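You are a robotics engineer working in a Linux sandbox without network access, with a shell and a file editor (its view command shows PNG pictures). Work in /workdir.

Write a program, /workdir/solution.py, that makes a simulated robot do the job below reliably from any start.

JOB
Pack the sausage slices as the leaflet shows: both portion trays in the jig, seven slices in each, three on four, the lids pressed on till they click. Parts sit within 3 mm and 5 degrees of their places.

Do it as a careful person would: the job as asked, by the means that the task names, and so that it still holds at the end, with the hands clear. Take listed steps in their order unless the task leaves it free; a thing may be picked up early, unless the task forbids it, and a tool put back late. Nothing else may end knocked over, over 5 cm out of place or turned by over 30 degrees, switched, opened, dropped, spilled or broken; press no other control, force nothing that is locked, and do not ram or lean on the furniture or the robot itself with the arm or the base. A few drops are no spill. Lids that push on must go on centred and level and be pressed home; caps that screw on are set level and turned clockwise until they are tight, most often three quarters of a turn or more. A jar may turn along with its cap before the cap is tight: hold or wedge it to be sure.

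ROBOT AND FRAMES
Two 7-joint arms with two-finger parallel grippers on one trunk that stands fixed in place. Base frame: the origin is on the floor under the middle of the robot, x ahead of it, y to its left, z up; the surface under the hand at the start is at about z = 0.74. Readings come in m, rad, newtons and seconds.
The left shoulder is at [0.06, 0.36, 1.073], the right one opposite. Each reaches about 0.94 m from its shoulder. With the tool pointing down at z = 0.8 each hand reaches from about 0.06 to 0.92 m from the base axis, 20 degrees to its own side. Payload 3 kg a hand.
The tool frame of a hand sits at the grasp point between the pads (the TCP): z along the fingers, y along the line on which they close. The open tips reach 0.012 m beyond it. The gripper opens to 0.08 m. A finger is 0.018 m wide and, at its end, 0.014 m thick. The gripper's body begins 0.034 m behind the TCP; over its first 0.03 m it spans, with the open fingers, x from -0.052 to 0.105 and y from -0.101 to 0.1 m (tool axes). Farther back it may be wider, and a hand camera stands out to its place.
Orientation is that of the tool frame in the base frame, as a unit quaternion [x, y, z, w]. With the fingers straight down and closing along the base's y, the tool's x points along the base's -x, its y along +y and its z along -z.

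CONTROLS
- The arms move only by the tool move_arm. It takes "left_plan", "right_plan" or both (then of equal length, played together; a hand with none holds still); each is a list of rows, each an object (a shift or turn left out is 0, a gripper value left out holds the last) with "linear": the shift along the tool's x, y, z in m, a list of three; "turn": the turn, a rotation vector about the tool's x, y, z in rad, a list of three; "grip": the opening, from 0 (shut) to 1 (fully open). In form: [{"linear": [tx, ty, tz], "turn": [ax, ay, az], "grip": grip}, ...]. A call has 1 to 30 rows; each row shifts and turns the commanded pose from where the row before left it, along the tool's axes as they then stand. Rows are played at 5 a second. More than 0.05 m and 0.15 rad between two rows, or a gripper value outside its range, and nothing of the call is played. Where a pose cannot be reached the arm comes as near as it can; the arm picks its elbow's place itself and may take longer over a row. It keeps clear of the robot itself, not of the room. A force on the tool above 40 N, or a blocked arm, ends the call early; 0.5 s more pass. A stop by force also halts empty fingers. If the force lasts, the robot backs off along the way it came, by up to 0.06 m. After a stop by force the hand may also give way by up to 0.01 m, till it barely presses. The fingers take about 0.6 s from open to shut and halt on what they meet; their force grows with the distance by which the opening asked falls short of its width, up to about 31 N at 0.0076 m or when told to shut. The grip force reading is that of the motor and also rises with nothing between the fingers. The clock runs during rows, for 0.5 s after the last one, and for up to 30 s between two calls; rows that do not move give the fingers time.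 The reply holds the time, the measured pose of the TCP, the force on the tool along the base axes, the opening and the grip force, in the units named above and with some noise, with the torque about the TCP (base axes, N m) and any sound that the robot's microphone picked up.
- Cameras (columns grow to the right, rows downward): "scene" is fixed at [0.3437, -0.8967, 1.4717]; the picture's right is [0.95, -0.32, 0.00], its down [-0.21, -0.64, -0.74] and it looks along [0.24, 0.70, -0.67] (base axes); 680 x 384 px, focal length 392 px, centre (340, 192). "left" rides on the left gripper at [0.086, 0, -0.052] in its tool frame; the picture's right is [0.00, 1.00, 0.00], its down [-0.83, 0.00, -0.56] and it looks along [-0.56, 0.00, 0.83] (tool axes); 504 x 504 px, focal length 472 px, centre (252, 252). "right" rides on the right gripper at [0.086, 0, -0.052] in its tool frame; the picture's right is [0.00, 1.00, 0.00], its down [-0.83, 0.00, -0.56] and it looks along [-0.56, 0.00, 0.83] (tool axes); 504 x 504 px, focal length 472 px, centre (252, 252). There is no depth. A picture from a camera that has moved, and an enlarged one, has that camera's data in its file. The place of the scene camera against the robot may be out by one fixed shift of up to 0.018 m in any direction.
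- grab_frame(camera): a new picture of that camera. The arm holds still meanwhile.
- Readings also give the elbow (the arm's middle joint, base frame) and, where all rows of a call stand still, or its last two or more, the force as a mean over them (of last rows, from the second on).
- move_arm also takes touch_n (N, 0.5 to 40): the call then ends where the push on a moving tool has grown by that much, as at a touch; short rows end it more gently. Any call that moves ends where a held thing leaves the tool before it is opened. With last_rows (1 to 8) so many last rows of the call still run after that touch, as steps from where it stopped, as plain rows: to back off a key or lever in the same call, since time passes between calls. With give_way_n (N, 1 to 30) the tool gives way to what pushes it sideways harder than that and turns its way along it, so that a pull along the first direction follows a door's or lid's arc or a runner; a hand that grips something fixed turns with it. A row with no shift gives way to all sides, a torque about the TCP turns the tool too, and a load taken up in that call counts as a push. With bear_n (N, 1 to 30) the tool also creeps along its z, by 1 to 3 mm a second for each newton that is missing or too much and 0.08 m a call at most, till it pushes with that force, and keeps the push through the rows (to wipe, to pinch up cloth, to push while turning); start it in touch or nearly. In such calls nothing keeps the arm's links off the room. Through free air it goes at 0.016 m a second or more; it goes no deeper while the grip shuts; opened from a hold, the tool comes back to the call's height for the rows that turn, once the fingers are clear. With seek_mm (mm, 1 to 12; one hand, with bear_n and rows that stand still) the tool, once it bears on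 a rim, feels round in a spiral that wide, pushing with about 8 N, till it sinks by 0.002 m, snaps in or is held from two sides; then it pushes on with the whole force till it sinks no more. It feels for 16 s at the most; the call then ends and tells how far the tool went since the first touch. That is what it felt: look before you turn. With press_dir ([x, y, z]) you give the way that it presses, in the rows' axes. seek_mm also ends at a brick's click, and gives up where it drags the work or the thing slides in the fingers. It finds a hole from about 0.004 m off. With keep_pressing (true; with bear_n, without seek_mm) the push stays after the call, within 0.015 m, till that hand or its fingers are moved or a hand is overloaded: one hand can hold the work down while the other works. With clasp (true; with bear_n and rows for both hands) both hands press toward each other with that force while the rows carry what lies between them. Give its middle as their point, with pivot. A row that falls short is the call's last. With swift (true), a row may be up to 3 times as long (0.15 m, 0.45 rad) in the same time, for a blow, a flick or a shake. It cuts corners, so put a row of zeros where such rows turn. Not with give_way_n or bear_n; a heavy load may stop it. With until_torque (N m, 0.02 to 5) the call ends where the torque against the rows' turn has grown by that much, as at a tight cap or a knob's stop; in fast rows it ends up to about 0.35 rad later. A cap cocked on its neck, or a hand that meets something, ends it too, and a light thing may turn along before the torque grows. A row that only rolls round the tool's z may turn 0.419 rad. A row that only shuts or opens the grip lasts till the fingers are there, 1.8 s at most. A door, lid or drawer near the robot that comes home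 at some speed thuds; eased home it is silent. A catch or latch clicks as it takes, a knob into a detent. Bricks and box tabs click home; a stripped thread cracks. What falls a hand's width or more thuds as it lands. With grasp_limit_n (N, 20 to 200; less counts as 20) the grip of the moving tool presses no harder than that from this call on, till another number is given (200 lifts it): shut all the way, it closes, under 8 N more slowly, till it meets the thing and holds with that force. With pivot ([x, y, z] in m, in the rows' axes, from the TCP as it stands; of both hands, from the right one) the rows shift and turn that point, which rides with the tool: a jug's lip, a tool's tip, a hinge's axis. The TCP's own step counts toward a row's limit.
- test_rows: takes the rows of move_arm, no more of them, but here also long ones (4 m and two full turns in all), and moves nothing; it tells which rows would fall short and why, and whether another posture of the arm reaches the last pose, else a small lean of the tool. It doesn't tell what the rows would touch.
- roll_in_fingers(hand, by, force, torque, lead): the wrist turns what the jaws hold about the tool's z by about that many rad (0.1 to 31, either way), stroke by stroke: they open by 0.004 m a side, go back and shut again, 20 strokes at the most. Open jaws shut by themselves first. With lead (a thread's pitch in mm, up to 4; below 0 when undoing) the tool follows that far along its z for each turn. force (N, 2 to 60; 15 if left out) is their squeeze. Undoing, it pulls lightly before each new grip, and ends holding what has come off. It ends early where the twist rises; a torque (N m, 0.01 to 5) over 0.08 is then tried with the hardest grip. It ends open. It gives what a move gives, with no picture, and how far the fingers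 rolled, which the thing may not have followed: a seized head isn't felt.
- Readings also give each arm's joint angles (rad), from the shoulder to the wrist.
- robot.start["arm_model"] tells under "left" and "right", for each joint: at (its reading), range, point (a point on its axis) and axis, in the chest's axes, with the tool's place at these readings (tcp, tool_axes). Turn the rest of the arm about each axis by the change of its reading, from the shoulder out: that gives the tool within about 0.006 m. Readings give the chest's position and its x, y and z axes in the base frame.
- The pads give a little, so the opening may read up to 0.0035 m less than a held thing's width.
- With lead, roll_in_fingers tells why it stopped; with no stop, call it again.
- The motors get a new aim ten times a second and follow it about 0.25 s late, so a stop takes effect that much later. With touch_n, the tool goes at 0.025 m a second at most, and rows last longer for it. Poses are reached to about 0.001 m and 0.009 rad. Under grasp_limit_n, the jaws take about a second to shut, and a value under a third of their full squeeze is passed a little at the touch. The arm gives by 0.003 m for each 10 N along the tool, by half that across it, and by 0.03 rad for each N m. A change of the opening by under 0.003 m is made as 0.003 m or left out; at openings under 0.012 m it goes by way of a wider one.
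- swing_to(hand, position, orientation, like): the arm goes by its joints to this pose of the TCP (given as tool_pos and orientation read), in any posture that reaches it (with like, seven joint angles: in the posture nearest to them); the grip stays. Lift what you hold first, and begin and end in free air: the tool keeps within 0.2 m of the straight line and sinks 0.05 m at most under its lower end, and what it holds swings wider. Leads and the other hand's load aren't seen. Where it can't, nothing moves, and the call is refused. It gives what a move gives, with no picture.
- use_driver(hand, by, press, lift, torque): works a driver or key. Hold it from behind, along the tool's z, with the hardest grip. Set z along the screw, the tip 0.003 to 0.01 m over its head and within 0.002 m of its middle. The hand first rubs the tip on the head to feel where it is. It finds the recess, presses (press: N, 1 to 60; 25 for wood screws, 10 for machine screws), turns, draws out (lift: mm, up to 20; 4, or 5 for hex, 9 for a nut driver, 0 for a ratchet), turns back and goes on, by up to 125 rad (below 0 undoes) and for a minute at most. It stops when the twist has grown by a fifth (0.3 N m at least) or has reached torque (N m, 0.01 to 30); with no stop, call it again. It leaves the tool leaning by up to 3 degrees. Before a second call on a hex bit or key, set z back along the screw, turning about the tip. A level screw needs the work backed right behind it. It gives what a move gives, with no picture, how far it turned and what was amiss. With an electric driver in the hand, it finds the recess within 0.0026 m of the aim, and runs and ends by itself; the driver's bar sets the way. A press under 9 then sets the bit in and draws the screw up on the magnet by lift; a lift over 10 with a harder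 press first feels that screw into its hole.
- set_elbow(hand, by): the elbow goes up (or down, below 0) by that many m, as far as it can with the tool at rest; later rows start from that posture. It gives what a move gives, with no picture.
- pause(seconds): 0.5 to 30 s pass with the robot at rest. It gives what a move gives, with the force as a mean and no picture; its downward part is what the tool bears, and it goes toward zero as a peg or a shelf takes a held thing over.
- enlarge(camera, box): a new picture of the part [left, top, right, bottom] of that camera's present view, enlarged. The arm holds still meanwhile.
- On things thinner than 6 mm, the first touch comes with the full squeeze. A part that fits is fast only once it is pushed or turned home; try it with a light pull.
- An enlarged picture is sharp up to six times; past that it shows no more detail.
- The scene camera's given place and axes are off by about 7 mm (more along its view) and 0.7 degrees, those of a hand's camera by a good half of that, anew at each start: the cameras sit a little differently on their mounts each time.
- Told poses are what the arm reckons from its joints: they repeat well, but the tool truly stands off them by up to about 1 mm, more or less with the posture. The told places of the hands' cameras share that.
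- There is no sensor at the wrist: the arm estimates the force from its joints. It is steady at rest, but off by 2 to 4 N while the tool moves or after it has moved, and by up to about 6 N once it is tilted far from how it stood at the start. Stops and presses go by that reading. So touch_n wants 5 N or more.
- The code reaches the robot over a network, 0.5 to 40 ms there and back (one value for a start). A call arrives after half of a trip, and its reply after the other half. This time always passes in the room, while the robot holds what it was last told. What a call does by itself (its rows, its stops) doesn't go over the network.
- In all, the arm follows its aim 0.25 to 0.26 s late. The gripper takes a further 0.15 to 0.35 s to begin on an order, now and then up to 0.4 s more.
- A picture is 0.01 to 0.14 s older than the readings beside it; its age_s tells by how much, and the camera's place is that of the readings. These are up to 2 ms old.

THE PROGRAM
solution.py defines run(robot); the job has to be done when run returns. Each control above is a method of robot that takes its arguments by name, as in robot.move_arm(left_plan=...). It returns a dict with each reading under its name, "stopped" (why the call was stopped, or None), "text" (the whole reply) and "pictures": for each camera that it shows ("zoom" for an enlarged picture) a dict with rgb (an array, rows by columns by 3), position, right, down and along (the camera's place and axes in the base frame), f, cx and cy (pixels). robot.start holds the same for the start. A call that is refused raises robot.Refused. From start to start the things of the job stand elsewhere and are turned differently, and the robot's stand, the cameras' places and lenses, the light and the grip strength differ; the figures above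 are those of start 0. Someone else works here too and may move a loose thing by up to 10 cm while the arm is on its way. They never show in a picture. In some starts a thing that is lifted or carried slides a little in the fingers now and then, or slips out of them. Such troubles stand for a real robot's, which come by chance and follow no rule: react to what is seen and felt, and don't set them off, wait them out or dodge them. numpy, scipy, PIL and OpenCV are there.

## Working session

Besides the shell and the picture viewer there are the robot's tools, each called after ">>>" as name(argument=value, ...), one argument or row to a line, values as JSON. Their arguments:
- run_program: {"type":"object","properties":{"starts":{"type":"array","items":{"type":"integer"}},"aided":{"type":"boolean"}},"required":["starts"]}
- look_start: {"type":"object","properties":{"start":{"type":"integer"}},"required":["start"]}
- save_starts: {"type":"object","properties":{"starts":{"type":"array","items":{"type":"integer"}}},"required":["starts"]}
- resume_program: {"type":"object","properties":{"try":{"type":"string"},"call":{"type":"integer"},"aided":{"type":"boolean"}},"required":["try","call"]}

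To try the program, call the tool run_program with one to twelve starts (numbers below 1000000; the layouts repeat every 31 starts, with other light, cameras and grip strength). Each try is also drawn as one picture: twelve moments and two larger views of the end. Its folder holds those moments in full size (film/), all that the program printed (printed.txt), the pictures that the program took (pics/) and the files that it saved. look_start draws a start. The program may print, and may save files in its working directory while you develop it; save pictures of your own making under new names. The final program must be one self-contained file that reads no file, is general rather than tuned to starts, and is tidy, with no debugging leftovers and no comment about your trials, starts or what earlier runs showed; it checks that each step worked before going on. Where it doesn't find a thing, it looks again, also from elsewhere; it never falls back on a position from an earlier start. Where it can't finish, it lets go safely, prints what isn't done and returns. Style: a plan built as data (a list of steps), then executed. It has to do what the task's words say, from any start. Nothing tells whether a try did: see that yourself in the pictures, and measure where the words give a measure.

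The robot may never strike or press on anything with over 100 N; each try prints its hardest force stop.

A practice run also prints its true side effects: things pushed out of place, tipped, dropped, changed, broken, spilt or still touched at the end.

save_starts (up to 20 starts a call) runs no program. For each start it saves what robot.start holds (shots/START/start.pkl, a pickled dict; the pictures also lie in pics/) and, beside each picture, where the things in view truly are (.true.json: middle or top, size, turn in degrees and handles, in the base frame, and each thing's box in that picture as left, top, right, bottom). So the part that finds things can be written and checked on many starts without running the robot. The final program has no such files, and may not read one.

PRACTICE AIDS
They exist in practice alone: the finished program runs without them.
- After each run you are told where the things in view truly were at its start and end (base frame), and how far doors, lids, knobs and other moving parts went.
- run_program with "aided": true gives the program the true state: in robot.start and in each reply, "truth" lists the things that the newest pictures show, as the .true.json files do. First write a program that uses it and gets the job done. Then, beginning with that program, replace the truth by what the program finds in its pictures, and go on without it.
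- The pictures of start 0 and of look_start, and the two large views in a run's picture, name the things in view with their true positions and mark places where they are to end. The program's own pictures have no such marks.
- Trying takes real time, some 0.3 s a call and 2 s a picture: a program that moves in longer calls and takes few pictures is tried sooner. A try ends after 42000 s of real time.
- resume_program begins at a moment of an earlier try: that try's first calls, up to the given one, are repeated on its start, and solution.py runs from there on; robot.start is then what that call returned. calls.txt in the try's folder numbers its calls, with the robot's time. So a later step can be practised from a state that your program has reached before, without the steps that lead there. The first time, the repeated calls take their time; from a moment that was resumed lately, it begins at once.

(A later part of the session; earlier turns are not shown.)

```bash
cd /workdir && cat src/d_handle.py
```

```text
# ---------------------------------------------------------------- the table and what lies on it

# places: frames on a thing's top whose y is the line on which the fingers close; bite: how far the tips go below
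# that top, at best and at the least; squeezes: the openings asked, one after the other, till the thing is held.
Grip = namedtuple("Grip", "places width bite least_bite openings squeezes")
GRIPS = {
    "tray": Grip([Pose([x, y, TRAY_HEIGHT]) for x in (0, -0.025, 0.025) for y in (-0.0555, 0.0555)],
                 0.003, 0.018, 0.005, (0.028, 0.016), (0.0,)),
    "slice": Grip([Pose([x, 0, SLICE_THICKNESS / 2]) for x in (0, -0.012, 0.012, -0.024, 0.024)],
                  0.030, 0.008, 0.004, (0.046, 0.042, 0.039), (0.028, 0.0245, 0.021)),
    "lid": Grip([Pose([x, 0, 0]) for x in (0, -0.03, 0.03)], 0.043, 0.010, 0.005, (0.062,), (0.035,)),
}
RESTING_HEIGHT = {"tray": 0.0, "slice": PLATE + SLICE_THICKNESS / 2, "lid": LID_HEIGHT}
LOOKOUTS = {
    "right": [(0.58, -0.10), (0.48, -0.28), (0.54, -0.44), (0.54, -0.60), (0.74, -0.54), (0.74, -0.34), (0.76, -0.14)],
    "left": [(0.54, 0.06), (0.48, 0.20), (0.54, 0.34), (0.54, 0.48), (0.74, 0.42), (0.74, 0.23), (0.76, 0.04)],
}
SEARCH_GRID = [Pose(p) for p in lattice([0.46, 0.63, 0.80], np.arange(-0.66, 0.6, 0.15), [0])]
JIG_VIEWS = [(0, 0.55, 0.34), (0, 0.0, 0.33), (45, 0.1, 0.20), (90, 0.5, 0.36), (90, 0.0, 0.30),
             (135, 0.1, 0.20), (180, 0.3, 0.34), (180, 0.0, 0.24), (-45, 0.3, 0.25)]
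SLANTS = [(0.0, 0.0), (-0.2, -0.3), (-0.2, 0.3), (0.35, 0.0)]

Grasp = namedtuple("Grasp", "cost arm thing aim opening")
Load = namedtuple("Load", "arm thing hold opening")      # hold: the thing's pose in the hand's frame


class Thing:
    def __init__(self, shape, pose, astray=False):
        self.shape, self.pose = shape, pose
        self.astray = astray    # whether it may have left that pose
        self.origin = pose      # where it was last taken up
        self.rescues = 0


class Handler:
    """Knows where things lie, and finds, takes, carries and sets down any of them."""

    def __init__(self, robot):
        self.arms = {side: Arm(robot, side) for side in ("right", "left")}
        self.table = NOMINAL_TABLE
        self.things = []
        self.spots = []         # poses in which a slice may be put by
        self.load = None

    def relief(self, without):
        return Relief(self.table, [thing.pose.apply(body) for thing in self.things for body in thing.shape.bodies
                                   if thing is not without and not thing.astray])

    @property
    def clicked(self):
        return any(arm.clicked for arm in self.arms.values())

    def arms_by_readiness(self):
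        return sorted(self.arms.values(), key=lambda arm: arm.parked)

    def park(self, arm):
        if not arm.parked:
            arm.rise(self.table + 0.14)
            arm.move(Pose([0.42, SIGN[arm.side] * 0.48, self.table + 0.29]))
            arm.parked = True

    def travel(self, arm, aim, opening):
        """Bring an empty hand to an aim, over everything on the table and with the other arm out of the way."""
        for other in self.arms.values():
            if other is not arm:
                self.park(other)
        height = self.table + (0.13 if any(thing.astray for thing in self.things) else 0.075)
        arm.rise(height)
        arm.move(aim.at(max(aim.z, height)), opening=opening)
        if aim.z < height:
            arm.move(aim, 0.02)

    def lookouts(self, arm):
        for x, y in LOOKOUTS[arm.side]:
            self.travel(arm, arm.viewing([x, y, self.table], 0.40, 0.0, 0.45 if x < 0.6 else 0.15), FULL_OPENING)
            yield arm.look()

    def look_at(self, arm, point, distance, slant=(0.0, 0.0)):
        aim = arm.viewpoint(point, distance, slant)
        if aim is None:
            raise Trouble(f"the {arm.side} camera can't be brought over {np.round(point, 3)}")
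        self.travel(arm, aim, FULL_OPENING)
        return arm.look()

    def sight(self, arm, shape, guess, distance, rise=0.0):
        """The pose of a thing near a guess, seen from a second and a third side if need be; or None."""
        for slant in SLANTS[:3]:
            result = measure([self.look_at(arm, guess.p, distance, slant)], shape, guess, 0.01, rise)
            if result.good(0.6, 0.65):
                return result.pose
        return None

    def locate(self, thing):
        """Find a thing anew, however it lies: first along the way that it last went, then ever farther off."""
        shape, relief = thing.shape, self.relief(thing)
        known = [other.pose for other in self.things if other.shape is shape and not other.astray]
        way = [Pose(p) for p in np.linspace(thing.pose.p, thing.origin.p, 1 + round(thing.pose.distance(thing.origin) / 0.13))]
        for place in way + sorted(SEARCH_GRID, key=thing.pose.distance):
            for _ in range(2):
                point = place.at(self.table + 0.015).p
                arm = min(self.arms.values(), key=lambda arm: arm.stretch(Pose(point)) + 0.1 * arm.parked)
                views = [self.look_at(arm, point, 0.26 if shape is SLICE else 0.33, slant) for slant in SLANTS]
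                pose = find_stray(views, shape, self.table + RESTING_HEIGHT[shape.name], known, relief)
                if pose is None:
                    break
                if pose.distance(place) < 0.06:
                    thing.pose = pose
                    return
                place = pose
        raise Trouble(f"a {shape.name} wasn't found")

    @staticmethod
    def reaching(arm, frame, depth, roll=0.0):
        """The aim with the finger tips this deep under a frame, tilted as little as the reach allows; or None."""
        for tilt in [np.clip(frame.tilt, -0.15, 0.5), *np.arange(0, 0.66, 0.05)]:
            skew = tilt - frame.tilt
            height = TIP * np.cos(skew) + FINGER_WIDTH / 2 * abs(np.sin(skew)) - depth
            aim = Pose.of(frame.apply([0, 0, height]), frame.yaw, tilt, roll)
            if arm.reaches(aim):
                return aim
        return None

    def grasps(self, thing, arms):
        """The ways to take a thing that are in reach and leave room for the hand."""
        grip, relief = GRIPS[thing.shape.name], self.relief(thing)
        hands = {opening: hand_points(opening, grip.width) for opening in grip.openings}
        frames = [(place, frame) for place in grip.places for frame in (thing.pose @ place).both_ways()]
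        for arm, (place, frame) in product(arms, frames):
            for roll in {np.clip(frame.roll, -0.3, 0.3), 0.0} if abs(frame.roll) < 0.75 else ():
                aim = self.reaching(arm, frame, grip.bite + grip.width / 2 * abs(np.sin(frame.roll - roll)), roll)
                if aim is None:
                    continue
                awkward = arm.stretch(aim) + 20 * abs(place.p[0]) + (aim.inverse() @ frame).lean + 0.1 * arm.parked
                for opening, points in hands.items():
                    lift = max(0.0, 0.0015 - relief.gaps(aim.apply(points)).min())
                    if grip.bite - lift >= grip.least_bite:
                        yield Grasp(awkward + 150 * lift - 30 * opening, arm, thing, aim.shifted(z=lift), opening)

    def hover(self, grasp):
        self.travel(grasp.arm, grasp.aim.shifted(z=0.06 if grasp.thing.shape is SLICE else 0.035), grasp.opening)

    def pinch(self, grasp):
        """Come down from the hover and shut the fingers, no harder than the thing needs."""
        arm, thing = grasp.arm, grasp.thing
        arm.lower(grasp.aim, 0.002)
        for opening in GRIPS[thing.shape.name].squeezes:
            arm.grip(opening)
            arm.wait()
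            if arm.holding:
                return
        arm.grip(grasp.opening)
        raise Trouble(f"the {thing.shape.name} isn't between the fingers")

    def take(self, grasp):
        grasp.thing.astray, grasp.thing.origin = True, grasp.thing.pose
        self.pinch(grasp)
        self.load = Load(grasp.arm, grasp.thing, grasp.arm.hand.inverse() @ grasp.thing.pose, grasp.opening)

    def carry(self, aim):
        """Bring the load over an aim, clear of everything on the table."""
        arm, thing, hold, _ = self.load
        points = np.r_[hold.apply(np.concatenate(thing.shape.bodies) - [0, 0, 0.01]), [[0, 0, -TIP]]]
        hang = -min((points @ pose.R.T)[:, 2].min() for pose in (arm.hand, aim))
        height = max(self.relief(thing).heights.max(), self.table + PLATE + TRAY_HEIGHT) + 0.011 + hang
        arm.rise(height)
        arm.move(aim.at(max(height, arm.hand.z)), 0.03)
        if not arm.holding:
            raise Trouble(f"the {thing.shape.name} is no longer in the fingers")

    def measure_load(self):
        """See where the load now is in the fingers; returns its pose in the hand's frame."""
        arm, thing, hold, _ = self.load
        shape = thing.shape
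        if shape is LID:        # It gives in the grip.
            shape = shape._replace(outline=shape.outline * [1, arm.reading("gripper_width") / GRIPS["lid"].width, 1])
        guesses = [arm.hand @ hold @ Pose([x, 0, 0]) for x in (0, -0.007, 0.007)]
        result = best_fit([arm.look()], shape, guesses, [0.005, 0.001, 0.0002, 0, 0.003, 0.03], 0.006, "strength")
        if not result.good(0.2, 0.3):
            raise Trouble(f"the {thing.shape.name} isn't seen where it should be in the fingers")
        self.load = self.load._replace(hold=arm.hand.inverse() @ result.pose)
        return self.load.hold

    def release(self, opening=None):
        arm, thing, hold, wide = self.load
        thing.pose, self.load = arm.hand @ hold, None
        arm.grip(opening or wide)
        return thing

    def set_down(self, takers):
        """Put the load by: a slice on a free spot where one of these arms can take it, anything else where it was."""
        arm, thing, hold, _ = self.load
        options = self.stagings(takers) if thing.shape is SLICE else []
        _, aim, spot = min(options, key=lambda option: option[0], default=(0, thing.pose @ hold.inverse(), None))
        self.carry(aim)
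        arm.lower(aim, 0.02)
        self.release()
        if spot is not None:
            thing.pose, thing.astray = thing.pose.levelled().at(spot.z), False

    def stagings(self, takers):
        """The ways to lay the held slice on a free spot: (cost, aim, spot)."""
        arm, thing, hold, _ = self.load
        relief = self.relief(thing)
        room = lattice(np.linspace(-0.045, 0.045, 19), np.linspace(-0.028, 0.028, 12), [0])
        lowest = np.r_[hold.apply(oval(0.044, 0.0, 0, -SLICE_THICKNESS / 2)), lattice([-0.009, 0.009], [0], [-TIP])]
        for spot in (way for spot in self.spots for way in spot.both_ways()):
            if relief.under(spot.apply(room)).max() > spot.z:
                continue
            level = spot @ hold.inverse()
            tilts = sorted(np.arange(0, 0.66, 0.05), key=lambda tilt: abs(tilt - level.tilt))
            aim = next(filter(arm.reaches, (Pose.of(level.p, level.yaw, tilt) for tilt in tilts)), None)
            if aim is not None:
                aim = aim.shifted(z=spot.z - SLICE_THICKNESS / 2 + 0.001 - aim.apply(lowest)[:, 2].min())
                upright = {taker: spot.both_ways()[taker.side == "right"].shifted(z=0.01) for taker in takers}
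                stretch = min(taker.stretch(pick) + 2 * (not taker.reaches(pick)) for taker, pick in upright.items())
                on_table = spot.z < self.table + RESTING_HEIGHT["slice"] - 0.001
                yield stretch + on_table + 0.2 * abs(aim.tilt - level.tilt) + 0.1 * spot.distance(arm.hand), aim, spot

    def shift(self, thing, goal):
        """Slide a tray or a closed pack to a goal close by, without lifting it."""
        grasp = min(self.grasps(thing, self.arms.values()), key=lambda grasp: grasp.cost, default=None)
        if grasp is None:
            raise Trouble(f"there is no room to take hold of the {thing.shape.name}")
        self.hover(grasp)
        self.pinch(grasp)
        grasp.arm.feel(goal @ thing.pose.inverse() @ grasp.arm.hand, 10, 0.002)
        grasp.arm.grip(grasp.opening)

    def touches(self, thing, motion):
        """The ways to put the finger tips on a slice so that they can follow a motion: (cost, arm, aim)."""
        relief, points = self.relief(thing), hand_points(NARROW_OPENING, NARROW_OPENING)
        offsets = lattice([0, -0.02, 0.02], [0, -0.008, 0.008], [SLICE_THICKNESS / 2])
        for arm, offset, quarter in product(self.arms.values(), offsets, range(4)):
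            frame = Pose.of(thing.pose.apply(offset), thing.pose.yaw + quarter * np.pi / 2)
            start = self.reaching(arm, frame, 0.0)
            if start is not None and arm.reaches(motion @ start):
                gap = min(relief.gaps(aim.apply(points)).min() for aim in (start, motion @ start))
                yield (300 * max(0.002 - gap, 0) + 30 * np.linalg.norm(offset[:2]) + start.lean + 0.3 * arm.parked
                       + 0.5 * (quarter % 2 == 0) + 0.1 * abs(arm.turn(arm.hand, start))), arm, start

    def drag(self, thing, motions):
        """Slide a slice under a light touch of the finger tips, by the first of these changes of pose in reach."""
        for motion in motions:
            options = list(self.touches(thing, motion))
            if options:
                break
        else:
            raise Trouble("a slice can't be reached to be dragged")
        _, arm, start = min(options, key=lambda option: option[0])
        self.travel(arm, start.shifted(z=0.045), NARROW_OPENING)
        arm.settle(start.shifted(z=0.045))
        arm.feel(start.shifted(z=0.008))
        if not arm.feel(start.shifted(z=-0.008), 6, 0.002):
            raise Trouble("the slice wasn't felt under the finger tips")
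        end = (motion @ arm.hand).shifted(z=-0.0005)
        arm.feel(end, 12, 0.003, **({"bear_n": 4} if end.distance(arm.hand) > 0.012 else {}))

    def room_for(self, thing):
        """Shifts of a slice, sorted by how free their way is and how much room they make for the fingers."""
        relief = self.relief(thing)
        underside = thing.pose.apply(np.r_[oval(0.044, 0.015, 0, -0.005), oval(0.03, 0.005, 0, -0.005)])
        across = thing.pose.levelled().apply(lattice(np.linspace(-0.01, 0.01, 5), np.linspace(-0.037, 0.037, 26), [0]))

        def cost(shift):
            way = underside + np.linspace(0, 1, 20)[:, None, None] * shift
            rubbing = np.maximum(-relief.gaps(way) - 0.002, 0).mean(1)
            ground = np.median(relief.under(way[-1]))
            bumps = np.maximum(relief.under(np.r_[way[-1], across + shift]) - ground - 0.002, 0).mean()
            return 5 * (rubbing.max() - rubbing[0]) + bumps + 0.005 * np.linalg.norm(shift)

        shifts = [rot([0, 0, angle]) @ [length, 0, 0] for angle in np.radians(np.arange(0, 360, 15))
                  for length in (0.02, 0.035, 0.05, 0.08, 0.12, 0.16)]
        return map(Pose, sorted(shifts, key=cost))
```

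```bash
cd /workdir && cat src/e_job.py src/z_debug.py
```

```text
# ---------------------------------------------------------------- the job

# layer is 0 or 1; index counts slices from the middle of the tray.
Step = namedtuple("Step", "action side layer index", defaults=(None, None, None))
SIDES = ("right", "left")
LAYERS = [(-1.5, 1.5, -0.5, 0.5), (-1, 1, 0)]
PLAN = (
    [Step("calibrate", side) for side in SIDES]
    + [Step("survey")]
    + [Step("load_tray", side) for side in SIDES]
    + [Step("lay_slice", side, layer, index) for layer in (0, 1) for side in SIDES for index in LAYERS[layer]]
    + [Step(action, side) for side in SIDES for action in ("set_lid", "press_lid")]
    + [Step("stand_clear")]
)
MOST_TROUBLES = 8           # for one step


def misfit(pose, goal):
    """How far a pose is from its goal, as a share of what the job allows."""
    return max(pose.distance(goal) / 0.003, abs(wrap(pose.yaw - goal.yaw, np.pi)) / np.radians(5))


class Packer(Handler):
    """Carries out the steps of the plan, and puts right what goes wrong between them."""

    def __init__(self, robot):
        super().__init__(robot)
        self.jig = None
        self.done = {}          # for each finished step, the thing that it packed or None
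        self.seats = {}         # for each side, the pose of the tray in its pocket
        self.unchecked = set()  # the sides whose packs were touched since the last look into them

    def pending(self):
        return [step for step in PLAN if step not in self.done]

    def pack(self, side):
        return {step: thing for step, thing in self.done.items() if thing and step.side == side}

    def loose(self, shape):
        return [thing for thing in self.things
                if thing.shape is shape and not thing.astray and thing not in self.done.values()]

    def place(self, step):
        """Where the thing of a step belongs."""
        if step.action == "load_tray":
            return self.jig @ Pose([0, SIGN[step.side] * POCKET_Y, 0])
        if step.action == "lay_slice":
            inside = Pose.of([step.index * PITCH, 0, PLATE + (step.layer + 0.5) * SLICE_THICKNESS], -np.pi / 2)
        else:
            inside = Pose([0, 0, LID_HOME])
        return self.seats[step.side] @ inside

    def servers(self, side):
        """The arms that reach all of a pack, the readier first."""
        return [arm for arm in self.arms_by_readiness() if arm.side == side or all(
            arm.stretch(self.seats[side] @ Pose([x, 0, 0.02])) < arm.STRETCH for x in (-0.06, 0.06))]

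    def find_jig(self):
        for arm in self.arms.values():
            for view in self.lookouts(arm):
                for glimpse in search(view, JIG, self.table + PLATE, 4, 0.01, seen=0.5):
                    pose = self.sight(arm, JIG, glimpse.pose, 0.38, 0.01)
                    if pose is not None:
                        return Pose.of(pose.p, wrap(pose.yaw, np.pi))
        raise Trouble("the jig wasn't found")

    def fetch(self, shape, plans):
        """Take the loose thing with the cheapest of the plans (cost, grasp, goal); returns that goal."""
        def cheapest(things, arms):
            options = [plan for thing in things for grasp in self.grasps(thing, arms) for plan in plans(grasp)]
            if not options:
                for thing in things[:1]:
                    thing.astray = True
                raise Trouble(f"there is no way to take a {shape.name}")
            return min(options, key=lambda plan: plan[0])[1:]

        grasp, _ = cheapest(self.loose(shape), self.arms.values())
        arm, thing = grasp.arm, grasp.thing
        if shape is SLICE:
            self.hover(grasp)
            result = measure([arm.look()], shape, thing.pose, 0.01)
            pose = result.pose if result.good(0.5, 0.6) else None
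        else:
            pose = self.sight(arm, shape, thing.pose, 0.25)
        if pose is not None:
            thing.pose = pose
            grasp, goal = cheapest([thing], [arm])
            self.hover(grasp)
            result = measure([arm.look()], shape, pose, 0.004)
            if result.good(0.1, 0.5) and result.pose.distance(pose) < 0.007:
                self.take(grasp)
                return goal
        thing.astray = True
        raise Trouble(f"a {shape.name} is no longer where it was seen")

    def fetch_for(self, shape, step):
        """Take a tray or a lid, which may go in either way round; returns its goal."""
        def plans(grasp):
            arm, thing = grasp.arm, grasp.thing
            for goal in self.place(step).both_ways():
                put = goal @ thing.pose.inverse() @ grasp.aim
                if arm.reaches(put) and put.tilt > -0.15:
                    yield (grasp.cost + 5 * thing.pose.distance(goal) + 0.3 * abs(arm.turn(grasp.aim, put))
                           + put.lean - 10 * (thing.rescues > 0)), grasp, goal

        return self.fetch(shape, plans)

    # The steps.

    def calibrate(self, step):
        """Find the jig and its height with one arm, and how that arm's camera sits on its mount."""
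        arm, sign = self.arms[step.side], SIGN[step.side]
        jig = self.jig or self.find_jig()
        probe = jig @ Pose([0, sign * POCKET_Y, TIP])
        self.travel(arm, probe.shifted(z=0.035), NARROW_OPENING)
        if not arm.feel(probe.shifted(z=-0.02), step=0.002):
            raise Trouble("the jig's plate wasn't felt")
        jig = jig.at(arm.hand.z - TIP)
        views = []
        for yaw, tilt, distance in JIG_VIEWS:
            point = jig.apply([0, sign * (0.09 if distance < 0.28 else 0.01), 0])
            aim = arm.viewing(point, distance, -sign * np.radians(yaw), tilt)
            if arm.reaches(aim):
                self.travel(arm, aim, FULL_OPENING)
                views.append(arm.look())
                for post in JIG_POSTS:
                    views[-1].hide(jig.apply(post))
        result = fit(views, JIG, jig, [0.02, 0.02, 0, 0, 0, 0.05], 0.016, arm.mount)
        if len(views) < 4 or not result.good(0.25, 0.75):
            arm.mount[:] = 0
            raise Trouble(f"the {arm.side} camera couldn't be calibrated")
        self.jig = self.jig or result.pose
        arm.base = self.jig @ result.pose.inverse()
        self.table, self.things = self.jig.z - PLATE, [Thing(JIG, self.jig)]

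    def survey(self, _):
        """Find the trays, slices, lids and steel sheets. What isn't seen counts as astray and is looked for next."""
        views = [view for arm in self.arms_by_readiness() for view in self.lookouts(arm)]
        for shape, count in ((TRAY, 2), (SLICE, 14), (LID, 2)):
            z = self.table + RESTING_HEIGHT[shape.name]
            fits = distinct([result for view in views for result in search(view, shape, z, count + 1)], 0.03)[:count]
            self.things += [Thing(shape, result.pose) for result in fits]
            self.things += [Thing(shape, self.jig, astray=True) for _ in range(count - len(fits))]
        self.spots = sorted((thing.pose for thing in self.loose(SLICE)), key=lambda pose: pose.p[1])
        for row in (self.spots[:7], self.spots[-7:]) if len(self.spots) >= 7 else ():
            x, y, _ = np.array([spot.p for spot in row]).T
            guess = Pose.of([x.mean(), y.mean(), self.table], -np.polyfit(y, x, 1)[0])
            self.things.append(Thing(SHEET, measure(views, SHEET, guess, 0.014).pose))
        self.spots += [tray.pose.at(self.table + SLICE_THICKNESS / 2) for tray in self.loose(TRAY)]

    def load_tray(self, step):
        goal = self.fetch_for(TRAY, step)
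        arm, put = self.load.arm, goal @ self.load.hold.inverse()
        self.carry(put)
        arm.settle(put.at(arm.hand.z))
        arm.feel(put.shifted(z=0.016))
        arm.feel(put.shifted(z=-0.004), step=0.002)
        tray = self.release(0.02)
        probe = self.place(step) @ Pose([PITCH / 2, 0, PLATE + TIP])
        if not arm.reaches(probe):
            probe = probe.both_ways()[1]
        self.travel(arm, probe.shifted(z=0.05), NARROW_OPENING)
        arm.feel(probe.shifted(z=0.016))
        arm.feel(probe.shifted(z=-0.005), step=0.002)
        if arm.hand.z > probe.z + 0.002:
            raise Trouble("the tray doesn't sit on the jig's plate")
        tray.astray, self.seats[step.side] = False, self.place(step)
        self.unchecked.add(step.side)
        return tray

    def lay_slice(self, step):
        def plans(grasp):
            arm, goal = grasp.arm, self.place(step)
            hold = grasp.aim.inverse() @ grasp.thing.pose
            if (arm in self.servers(step.side) and hold.lean < 0.02 and abs(hold.p[0]) < 0.003
                    and abs(arm.wrist_turn(goal @ hold.inverse())) < arm.WRIST_SWING - 0.2):
                yield grasp.cost, grasp, goal
            else:
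                yield grasp.cost + 3, grasp, None

        for _ in range(4):
            goal = self.fetch(SLICE, plans)
            if goal is not None:
                break
            self.set_down(self.servers(step.side))
        else:
            raise Trouble("no slice could be taken upright")
        arm, floor = self.load.arm, goal.z - (step.layer + 0.5) * SLICE_THICKNESS
        at_end = abs(step.index) > 1
        if at_end:
            goal = goal @ Pose([0, -np.sign(step.index) * 0.01525, 0])
        # The tips stay over the slices that lie beside the place.
        tips = floor + (0.0075 if at_end else 0.022 if step.index == 0 else 0.0125 if step.layer else 0.0118)
        over = (goal @ self.load.hold.inverse()).levelled()
        aside = over @ Pose([-0.065, 0, 0])     # From here the slice's end isn't seen against other slices.
        self.carry(aside if step.layer and arm.reaches(aside) else over)
        arm.lower((goal @ self.measure_load().inverse()).levelled().at(tips + TIP), 0.003)
        self.unchecked.add(step.side)
        thing = self.release(0.039)
        if at_end:
            self.push_to_end(arm, step, floor)
        thing.astray = False
        return thing

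    def push_to_end(self, arm, step, floor):
        """A finger doesn't fit between an end slice and the wall, so the slice is pushed the last of the way."""
        tray = self.seats[step.side]
        start = Pose.of([*tray.p[:2], floor + 0.0065 + TIP], arm.hand.yaw)
        arm.rise(floor + 0.028 + TIP)
        arm.move(start.at(arm.hand.z), opening=NARROW_OPENING)
        arm.lower(start, 0.002)
        way = abs(step.index) * PITCH + 0.0005 - SLICE_WIDTH / 2 - FINGER - arm.reading("gripper_width") / 2
        outward = np.sign(step.index) * tray.R[:, 0]
        arm.feel(start.shifted(*way * outward), 12)
        arm.move(start.shifted(*(way - 0.004) * outward).shifted(z=0.002))

    def set_lid(self, step):
        goal = self.fetch_for(LID, step)
        arm = self.load.arm
        self.carry(goal @ self.load.hold.inverse())
        put = goal @ self.measure_load().inverse()
        arm.settle(put.at(arm.hand.z))
        for each in self.arms.values():
            each.clicked = False
        arm.feel(put.shifted(z=0.01))
        arm.feel(put, 6, 0.002)
        lid = self.release()
        pose = goal if self.clicked else self.sight(arm, LID, goal, 0.19, 0.004)
        if pose is None or misfit(pose, goal) > 1 or pose.z > goal.z + 0.005:
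            raise Trouble("the lid doesn't lie centred on its tray")
        lid.astray = False
        return lid

    def press_lid(self, step):
        """Press with the finger tips, a little harder each time, till the lid clicks; then centre the pack."""
        arm, lid = self.servers(step.side)[0], self.done[Step("set_lid", step.side)]
        home = self.place(step)
        for x in (0, -0.045, 0.045):
            if not self.clicked:
                self.press(arm, home @ Pose([x, 0, TIP]))
        if not self.clicked:
            self.lose(Step("set_lid", step.side), "the lid didn't click")
        goal = self.place(Step("load_tray", step.side)).at(home.z)
        for _ in range(3):
            pose = self.sight(arm, LID, goal, 0.19)
            if pose is None or misfit(pose, goal) < 0.45:
                break
            lid.pose = pose
            self.shift(lid, goal)

    def press(self, arm, aim):
        aim = min(filter(arm.reaches, aim.both_ways()), key=lambda way: abs(arm.turn(arm.hand, way)), default=aim)
        self.travel(arm, aim.shifted(z=0.025), NARROW_OPENING)
        arm.settle(aim.shifted(z=0.025))
        arm.feel(aim.shifted(z=-0.003), 6, 0.002)
        for _ in range(20):
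            if arm.clicked or arm.reading("contact_force")[2] > 33:
                break
            arm.play(arm.rows(arm.hand.shifted(z=-0.001), 0.01) + [{}, {}])
        arm.move(aim.shifted(z=0.025), 0.01)

    def stand_clear(self, _):
        for arm in self.arms.values():
            self.park(arm)

    # Between the steps.

    def put_right(self):
        """Deal with a thing left in the hand, with things astray and with packs that were touched."""
        if self.load:
            self.load.arm.wait()
            if self.load.arm.holding:
                self.set_down(self.arms.values())
            else:
                self.release()
        for thing in self.things:
            for _ in range(5):
                if thing.astray:
                    self.rescue(thing)
            if thing.astray:
                raise Trouble(f"a {thing.shape.name} couldn't be got free")
        for side in sorted(self.unchecked):
            self.check_pack(side)
            self.unchecked.remove(side)

    def lose(self, step, why):
        self.done.pop(step).astray = True
        raise Trouble(why)

    def rescue(self, thing):
        """Find a thing that fell or was moved. A slice goes back on a sheet; if it is hemmed in, it is first dragged."""
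        thing.rescues += 1
        self.locate(thing)
        self.unchecked |= {side for side in SIDES if self.pack(side) and Step("set_lid", side) not in self.done
                           and thing.pose.distance(self.pack(side)[Step("load_tray", side)].pose) < 0.2}
        if thing.shape is not SLICE:
            thing.astray = False
            return
        grasp = min(self.grasps(thing, self.arms.values()), key=lambda grasp: grasp.cost, default=None)
        gaps = [step for step in self.pending() if step.action == "lay_slice"
                and coincide(thing.pose, self.place(step))]
        if grasp and thing.rescues % 3:
            self.hover(grasp)
            self.take(grasp)
            self.set_down(self.arms.values())
        elif gaps:
            self.done[gaps[0]], thing.astray = thing, False
        else:
            self.drag(thing, self.room_for(thing))

    def check_pack(self, side):
        """Look down into an open pack, and nudge the tray and the slices till they are well within their bounds."""
        nudges, pack = Counter(), self.pack(side)
        while pack:
            arm = self.servers(side)[0]
            view = self.look_at(arm, self.seats[side].apply([0, 0, 0.02]), 0.215)
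            off = [step for step in pack if self.measure_packed(view, step) > 0.5 and nudges[step] < 3]
            if not off:
                break
            step, thing = off[0], pack[off[0]]
            nudges[step] += 1
            if thing.shape is TRAY:
                self.shift(thing, self.place(step))
            else:
                self.drag(thing, [self.place(step) @ thing.pose.inverse()])
        for step in nudges:
            if pack[step].shape is SLICE and misfit(pack[step].pose, self.place(step)) > 1:
                self.lose(step, "a slice won't stay in its place")

    def measure_packed(self, view, step):
        """Measure the thing that a step packed; returns its misfit."""
        thing, goal = self.done[step], self.place(step)
        if thing.shape is TRAY:
            result = measure([view], TRAY, goal, 0.005)
            if result.good(0.5, 0.6):
                self.seats[step.side] = result.pose
            elif len(self.pack(step.side)) == 1:
                self.lose(step, "the tray isn't seen in its pocket")
            thing.pose = self.seats[step.side]
            return misfit(thing.pose, goal) if result.good(0.5, 0.6) else 0.0
        if step.layer == 0 and any(step._replace(layer=1, index=step.index + half) in self.done for half in (-0.5, 0.5)):
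            thing.pose = goal
            return 0.0
        result = best_fit([view], SLICE, [goal, goal @ Pose([0, 0.005, 0]), goal @ Pose([0, -0.005, 0])],
                          [0.006, 0.006, 0, 0, 0, 0.1], 0.005)
        if not result.good(0.5, 0.45):
            self.lose(step, "a slice isn't seen in its place")
        thing.pose = result.pose
        return misfit(thing.pose, goal)

    def give_up(self):
        """Lay down what is held, right where it is, and take the hands away."""
        try:
            if self.load:
                arm = self.load.arm
                arm.feel(arm.hand.at(self.table + TIP))
                self.release()
            self.stand_clear(None)
        except Trouble as trouble:
            print(trouble)


def run(robot):
    packer = Packer(robot)
    troubles = Counter()
    while packer.pending():
        try:
            packer.put_right()
            step = packer.pending()[0]
            packer.done[step] = getattr(packer, step.action)(step)
        except Trouble as trouble:
            step = packer.pending()[0]
            print(f"{describe(step)}: {trouble}")
            troubles[step] += 1
            if troubles[step] > MOST_TROUBLES:
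                packer.give_up()
                print("Not done:", "; ".join(map(describe, packer.pending())))
                return


def describe(step):
    return " ".join(str(part) for part in step if part is not None)


# ================================================================ development logging
import pickle as _pk, time as _time, traceback as _tb, builtins as _bi
np.set_printoptions(precision=4, suppress=True, linewidth=170)
_LOG = []; _OUT = []; _S = dict(truth=[], n=0, pic=0, quiet=0, packer=None, drops=0); _STRAYS = []
_DROP = {'slice':0.4,'tray':0.5,'lid':0.5,'each':1,'late':0.3,'seed':1}
def _note(*a): _OUT.append(f"[{_S['n']:4d}] " + ' '.join(str(x) for x in a))
def print(*a):
    _note('PRINT', *a)
    if not _DROP or 'Not done' in str(a[0]) or 'Traceback' in str(a[0]): _bi.print(f"[{_S['n']}]", ' '.join(map(str, a))[:700 if 'Traceback' in str(a[0]) else 130])
def _r(v, k=1000, d=1): return np.round(np.array(v, float) * k, d).tolist()
def _ang(p): return _r([p.yaw, p.tilt, p.roll], 57.3, 0)
def _true(name, p):
    T = [t for t in _S['truth'] or [] if name in t['name'] and (name != 'tray' or 'lid' not in t['name']) and 'sheet' not in t['name']]
    return min(T, key=lambda t: np.linalg.norm(np.array(t['centre']) - p), default=None)
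def _err(shape, pose):
    mid = pose.apply([0, 0, dict(tray=0.016, lid=-0.011).get(shape.name, 0)])
    t = _true(shape.name, mid)
    if t is None: return ''
    c = np.array(t['centre'])
    if np.linalg.norm(c - mid) > 0.06: return 'no truth'
    dy = np.degrees(np.arctan2(pose.R[1, 0], pose.R[0, 0])) - t['yaw'] - (0 if shape.name == 'slice' else 90)
    return f"ERR {_r(mid - c)} {wrap(dy, 360 if shape.name == 'slice' else 180):.1f} tilt {np.degrees(pose.lean):.0f}/{t['tilt']}"
class _Proxy:
    def __init__(s, r):
        s.r = r; s.start = r.start; s.Refused = r.Refused; _S['truth'] = r.start.get('truth')
        s.rng = np.random.default_rng(int(abs(r.start['right_tool_pos'][0]) * 1e5) + _DROP.get('seed', 0))
    def __getattr__(s, name):
        def call(**k):
            _S['n'] += 1
            P = _S['packer']; dropped = False
            h = 'left' if 'left_plan' in k else 'right'
            if name == 'move_arm' and P and P.load and _S.get('carrying') and len(k[h + '_plan']) > 3 and 'touch_n' not in k:
                rows = k[h + '_plan']; t = P.load.thing; far = len(rows) > 7
                if getattr(t, 'drops', 0) < _DROP.get('each', 1) and s.rng.random() < _DROP.get(t.shape.name, 0) * (1 if far else 0.1):
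                    i = int(s.rng.integers(int(_DROP.get('late', 0) * len(rows)), len(rows) - 1)); t.drops = getattr(t, 'drops', 0) + 1
                    rows = [dict(w) for w in rows[:i + 2]]; rows[max(i - 1, 0)]['grip'] = (P.load.arm.reading('gripper_width') + 0.014) / FULL_OPENING
                    k = {h + '_plan': rows}; dropped = True
            r = getattr(s.r, name)(**k)
            if dropped: r = dict(r, stopped='TEST DROP left the tool'); _S['drops'] += 1
            if r.get('truth') is not None: _S['truth'] = r['truth']
            rec = dict(r)
            if r.get('pictures'):
                _S['pic'] = _S['n']
                rec['pictures'] = {c: {a: b for a, b in p.items() if a != 'rgb'} for c, p in r['pictures'].items()}
            _LOG.append((name, k, rec))
            if name == 'move_arm':
                extra = [l for l in r['text'].split('\n') if not l.startswith(('time_s', 'left', 'right', 'chest', 'truth', 'stopped'))]
                if extra or r['stopped']: _note('   ', h, 'STOP' if r['stopped'] else '', (r['stopped'] or '')[:150], extra or '', _r(r[h + '_tool_pos']), r[h + '_contact_force'], r[h + '_gripper_width'])
            return r
        return call
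def _wrap_method(cls, name, after=None, before=None):
    f = getattr(cls, name)
    def g(self, *a, **k):
        if before: before(self, *a)
        elif after is None: _note(name, *[describe(x)[len(x.action):] if isinstance(x, Step) else x.shape.name if isinstance(x, Thing) else getattr(x, 'side', x) for x in a if isinstance(x, (str, Step, Arm, Thing))])
        r = f(self, *a, **k)
        if after: after(self, r, *a)
        return r
    setattr(cls, name, g)
def _logged(name, loud):
    f = globals()[name]
    def g(*a, **k):
        _S['quiet'] += 1
        try: r = f(*a, **k)
        finally: _S['quiet'] -= 1
        if loud and not _S['quiet']:
            guess = a[2][0] if isinstance(a[2], list) else a[2]
            _note(f"    {name} {a[1].name} moved {_r(r.pose.p - guess.p)} {wrap(r.pose.yaw - guess.yaw) * 57.3:.1f} seen {r.seen:.2f} sup {r.support:.2f}", _err(a[1], r.pose))
        return r
    globals()[name] = g
for _n in ('fit', 'best_fit', 'measure'): _logged(_n, True)
for _n in ('search', 'find_stray'): _logged(_n, False)
_fs = find_stray
def find_stray(views, shape, z, known, relief):
    t = _time.time(); r = _fs(views, shape, z, known, relief)
    _STRAYS.append(dict(n=_S['n'], shape=shape.name, z=z, known=[(p.p, p.R) for p in known], found=r and (r.p, r.R), table=_S['packer'].table,
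                        things=[(t.shape.name, t.pose.p, t.pose.R, t.astray) for t in _S['packer'].things], nviews=len(views)))
    _note(f"    stray {shape.name} {_time.time() - t:.0f}s", *(['NONE'] if r is None else [_r(r.p, d=0), _ang(r), _err(shape, r)]))
    return r
for _n in ('calibrate', 'survey', 'load_tray', 'lay_slice', 'set_lid', 'press_lid', 'set_down', 'rescue', 'check_pack', 'give_up'): _wrap_method(Packer, _n)
_wrap_method(Packer, '__init__', lambda s, r, *a: _S.update(packer=s))
_wrap_method(Packer, 'calibrate', lambda s, r, st: _note('    mount', _r(s.arms[st.side].mount), 'jig', _r((s.arms[st.side].base.inverse() @ s.jig).p, d=2), round((s.arms[st.side].base.inverse() @ s.jig).yaw, 5)))
_wrap_method(Packer, 'measure_load', None, lambda s: _note('    in hand'))
_wrap_method(Packer, 'survey', lambda s, r, *a: _note('    found', dict(Counter(t.shape.name for t in s.things if not t.astray))))
_wrap_method(Packer, 'pinch', lambda s, r, g: _note('    pinch', g.arm.reading('gripper_width'), g.arm.reading('finger_force')),
             lambda s, g: _note('    grasp', g.arm.side, _r(g.aim.p, d=0), _ang(g.aim), 'open', g.opening, 'hold', _r((g.aim.inverse() @ g.thing.pose).p, d=0)))
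_wrap_method(Packer, 'touches', None, lambda s, t, m: _note('    DRAG', _r(t.pose.p, d=0), _r((m @ t.pose).p - t.pose.p), round(m.yaw * 57.3, 1)))
_wrap_method(Packer, 'shift', None, lambda s, t, g: _note('    SHIFT', t.shape.name, _r(g.p - t.pose.p)))
MOST_TROUBLES = 5
_loc = Packer.locate
def _l(self, thing):
    try: return _loc(self, thing)
    except Trouble as t:
        if 'found' in str(t): raise RuntimeError('NOT FOUND')
        raise
Packer.locate = _l
_carry = Packer.carry
def _c(self, aim):
    _S['carrying'] = True
    try: return _carry(self, aim)
    finally: _S['carrying'] = False
Packer.carry = _c
_run = run
def run(robot):
    t = _time.time()
    try: _run(_Proxy(robot))
    except Exception:
        print(_tb.format_exc()[-700:] + 'Traceback')
    finally:
        _note('real', round(_time.time() - t), 's', 'drops', _S['drops'])
        open('notes.txt', 'w').write('\n'.join(_OUT) + '\n')
        _pk.dump(({k: v for k, v in robot.start.items() if k != 'pictures'}, _LOG), open('log.pkl', 'wb'))
        _pk.dump(_STRAYS, open('strays.pkl', 'wb'))
```

```bash
cd /workdir/tmp && cat sw.py ed.py notes.py off.py; ls /workdir /workdir/tries 2>/dev/null | head -80
```

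```text
from off import *
def swivel(rep,h):
    hand=Pose(rep[h+'_tool_pos'],Rotation.from_quat(rep[h+'_orientation']).as_matrix())@Arm.TOOL
    w=hand.apply([0,0,0.207])-SHOULDER[h]; e=np.array(rep[h+'_elbow'])-SHOULDER[h]
    return SIGN[h]*(w[0]*e[1]-w[1]*e[0])/np.hypot(*w[:2]),hand
for run in sys.argv[1:]:
    r=R_(run); o=''
    for h in ('right','left'):
        D=[]
        for n,(nm,k,rep) in enumerate(r.log,1):
            if nm=='move_arm' and h+'_plan' in k:
                s,hand=swivel(rep,h); a=Arm(type('R',(),dict(start=rep)),h)
                D.append((n,s,abs(rep[h+'_elbow'][1]),rep[h+'_joint angles'][6],a.wrist_turn(hand)))
        D=np.array(D); mid=(D[:,3]+0.785); i=np.abs(mid).argmax()
        o+=f" | {h[0]} swivel {np.round(np.percentile(D[:,1],[0,10,50,90,100]),2)} elbow|y| {D[:,2].max():.2f} J7 {mid[i]:.2f} (model {D[i,4]:.2f}) dev {np.abs(mid-D[:,4]).max():.2f}"
    print(run,o)
def sub(f,a,b):
    f='/workdir/src/'+f; s=open(f).read(); assert s.count(a)==1,(f,s.count(a),a); open(f,'w').write(s.replace(a,b))
import sys,glob,re
a=sys.argv[1].split(':')+['*']; d=glob.glob(f'/workdir/runs/{int(a[0]):03d}_start{a[1]}')[0]
lo,hi=(int(sys.argv[2]),int(sys.argv[3])) if len(sys.argv)>2 else (0,9999)
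L=[l for l in open(d+'/notes.txt').read().split('\n') if l.startswith('[') and lo<=int(l[1:5])<=hi]
for i,l in enumerate(L):
    if len(sys.argv)<5 and ('check_pack' in l or ('best_fit slice' in l and i+1<len(L) and 'best_fit slice' in L[i+1] and L[i+1][:6]==l[:6])): continue
    l=re.sub(r'stopped in row \d+ \(\w+ hand\): ','',l); l=re.sub(r'the force on the tool changed by as much as was asked[^\[]*','touch ',l); l=re.sub(r'; the commanded pose[^\[]*',' ',l)
    l=re.sub(r' +',' ',l).replace(', ',',').replace('-0.0','0').replace('.0,',',').replace('.0]',']')
    print(l[:170])
import sys,pickle,json,time,glob
from PIL import Image
exec(open('/workdir/pack.py').read())
np.set_printoptions(precision=4,suppress=True,linewidth=170)
class Run:
    def __init__(s,n,st='*'):
        s.dir=glob.glob(f'/workdir/runs/{n:03d}_start{st}')[0]; s.start,s.log=pickle.load(open(s.dir+'/log.pkl','rb'))
        files=sorted(glob.glob(s.dir+'/pics/*.png'),key=lambda f:int(f.split('/')[-1].split('_')[0]))[3:]
        s.file=dict(zip([i+1 for i,(nm,k,r) in enumerate(s.log) if r.get('pictures')],files))
        s.notes=open(s.dir+'/notes.txt').read().split('\n'); s.mount={}; s.jig={}
        side=None
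        for l in s.notes:
            w=l[7:].split()
            if w[:1]==['calibrate']: side=w[1]
            if w[:1]==['mount']:
                s.mount[side]=np.array(eval(l[l.index('mount')+5:l.index('jig')]))/1000
                s.jig[side]=Pose.of(np.array(eval(l[l.index("jig")+3:l.rindex("]")+1]))/1000,float(w[-1]))
    def side(s,n): return s.log[n-1][1]['camera']
    def pic(s,n):
        p=dict(s.log[n-1][2]['pictures'][s.side(n)]); p['rgb']=np.array(Image.open(s.file[n]).convert('RGB')); return p
    def truth(s,n): return s.log[n-1][2].get('truth') or []
    def arm(s,n,mount=None):
        side=s.side(n); run=s
        class R:
            start=next((r for nm,k,r in s.log[n-1::-1] if nm=='move_arm'),s.start)
            def grab_frame(self,camera): return {'pictures':{camera:run.pic(n)}}
        a=Arm(R(),side); a.mount=(s.mount.get(side,np.zeros(6)) if mount is None else mount).copy(); a.base=s.jig['right']@s.jig[side].inverse() if side in s.jig else a.base; return a
    def view(s,n,mount=None): return s.arm(n,mount).look()
def tpose(t):
    n=t['name']; dz=0.011 if 'lid' in n else -0.016 if 'tray' in n else 0
    return Pose.of(np.array(t["centre"])+[0,0,dz],np.radians(t['yaw']+(0 if 'slice' in n else 90)))
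def tshape(t): n=t['name']; return LID if 'lid' in n else TRAY if 'tray' in n else SLICE if 'slice' in n else None
def draw(v,items=(),scale=1,gain=1,reach=0.0015):
    im=np.clip(v.rgb*gain*(0.6+0.4*v.clear[...,None]),0,255).astype('u1'); im=cv2.resize(im,None,fx=scale,fy=scale,interpolation=cv2.INTER_CUBIC)
    for sh,pose in items:
        P,N=silhouette(v,pose.apply(sh.outline)); off,found,seen,span,sc=edges(v,sh,P,N,reach)
        for p,o,f,se,n,k in zip(v.project(P),off,found,seen,N,sc):
            ok=f and abs(o)<max(1.8,0.0008*k)
            cv2.circle(im,tuple(np.rint((p+0.5)*scale-0.5).astype(int).tolist()),1,(0,255,0) if ok else (255,255,0) if se else (0,0,255),-1)
    return im
def tile(ims,n,out='/workdir/tmp/a.png',labels=None):
    H=max(i.shape[0] for i in ims);W=max(i.shape[1] for i in ims)
    C=np.zeros((-(-len(ims)//n)*H,n*W,3),np.uint8)
    for k,i in enumerate(ims):
        i=np.ascontiguousarray(i)
        if labels: cv2.putText(i,str(labels[k]),(4,14),0,0.45,(255,255,0),1)
        C[k//n*H:k//n*H+i.shape[0],k%n*W:k%n*W+i.shape[1]]=i
    Image.fromarray(C).save(out)
def show(f): return f"{np.round(f.pose.p*1000,1)} {np.degrees(f.pose.yaw):.1f} seen {f.seen:.2f} sup {f.support:.2f}"

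def R_(a): a=a.split(':'); return Run(int(a[0]),*a[1:])
/workdir:
build.sh
lib0.py
lib1.py
old
pack.py
pics
runs
shots
solution.py
src
start0
tmp
```

```bash
cd /workdir/tmp && ls ../runs; python3 sw.py 12:* 13:* 21:5 21:6 20:5 20:6 18:5 18:6 2>&1 | cut -c1-260
```

```text
002_start1
003_start0
004_start0
005_start0
006_start0
007_start0
008_start1
009_start1
010_start0
010_start2
010_start3
010_start4
011_start0
012_start0
013_start1
013_start3
014_start2
014_start5
015_start2
016_start2
016_start3
017_start2
017_start34
018_start5
018_start6
019_start1
019_start3
019_start4
019_start6
020_start5
020_start6
021_start5
021_start6
022_start6
12:*  | r swivel [-0.05 -0.03  0.01  0.06  0.08] elbow|y| 0.48 J7 -2.43 (model -2.64) dev 0.43 | l swivel [-0.1  -0.08 -0.02  0.02  0.13] elbow|y| 0.47 J7 -2.53 (model -2.55) dev 0.89
13:*  | r swivel [-0.04 -0.01  0.04  0.1   0.13] elbow|y| 0.51 J7 -2.10 (model -2.45) dev 1.53 | l swivel [-0.16 -0.11 -0.06  0.03  0.19] elbow|y| 0.52 J7 -2.22 (model -2.29) dev 0.83
21:5  | r swivel [-0.07  0.    0.09  0.18  0.23] elbow|y| 0.59 J7 2.87 (model 2.34) dev 1.19 | l swivel [-0.02 -0.02  0.02  0.05  0.08] elbow|y| 0.39 J7 -2.22 (model -2.38) dev 0.78
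21:6  | r swivel [-0.11 -0.08 -0.01  0.04  0.14] elbow|y| 0.50 J7 -2.72 (model -2.69) dev 1.56 | l swivel [-0.13 -0.08 -0.03  0.02  0.21] elbow|y| 0.55 J7 -2.31 (model -2.21) dev 1.35
20:5  | r swivel [-0.09 -0.06  0.01  0.03  0.14] elbow|y| 0.47 J7 -2.44 (model -2.51) dev 1.03 | l swivel [-0.03 -0.02 -0.    0.05  0.08] elbow|y| 0.41 J7 -2.21 (model -2.38) dev 1.07
20:6  | r swivel [-0.22 -0.15 -0.01  0.15  0.23] elbow|y| 0.62 J7 -2.88 (model -2.63) dev 1.22 | l swivel [-0.28 -0.24 -0.09  0.02  0.18] elbow|y| 0.52 J7 -2.65 (model -2.20) dev 1.39
18:5  | r swivel [-0.05 -0.03 -0.    0.02  0.07] elbow|y| 0.40 J7 2.19 (model 2.40) dev 0.87 | l swivel [-0.01 -0.    0.02  0.06  0.08] elbow|y| 0.39 J7 1.81 (model 2.06) dev 0.38
18:6  | r swivel [-0.05 -0.02  0.01  0.06  0.08] elbow|y| 0.51 J7 -2.47 (model -2.69) dev 1.59 | l swivel [-0.01  0.    0.01  0.04  0.09] elbow|y| 0.38 J7 1.99 (model 2.24) dev 0.83
```

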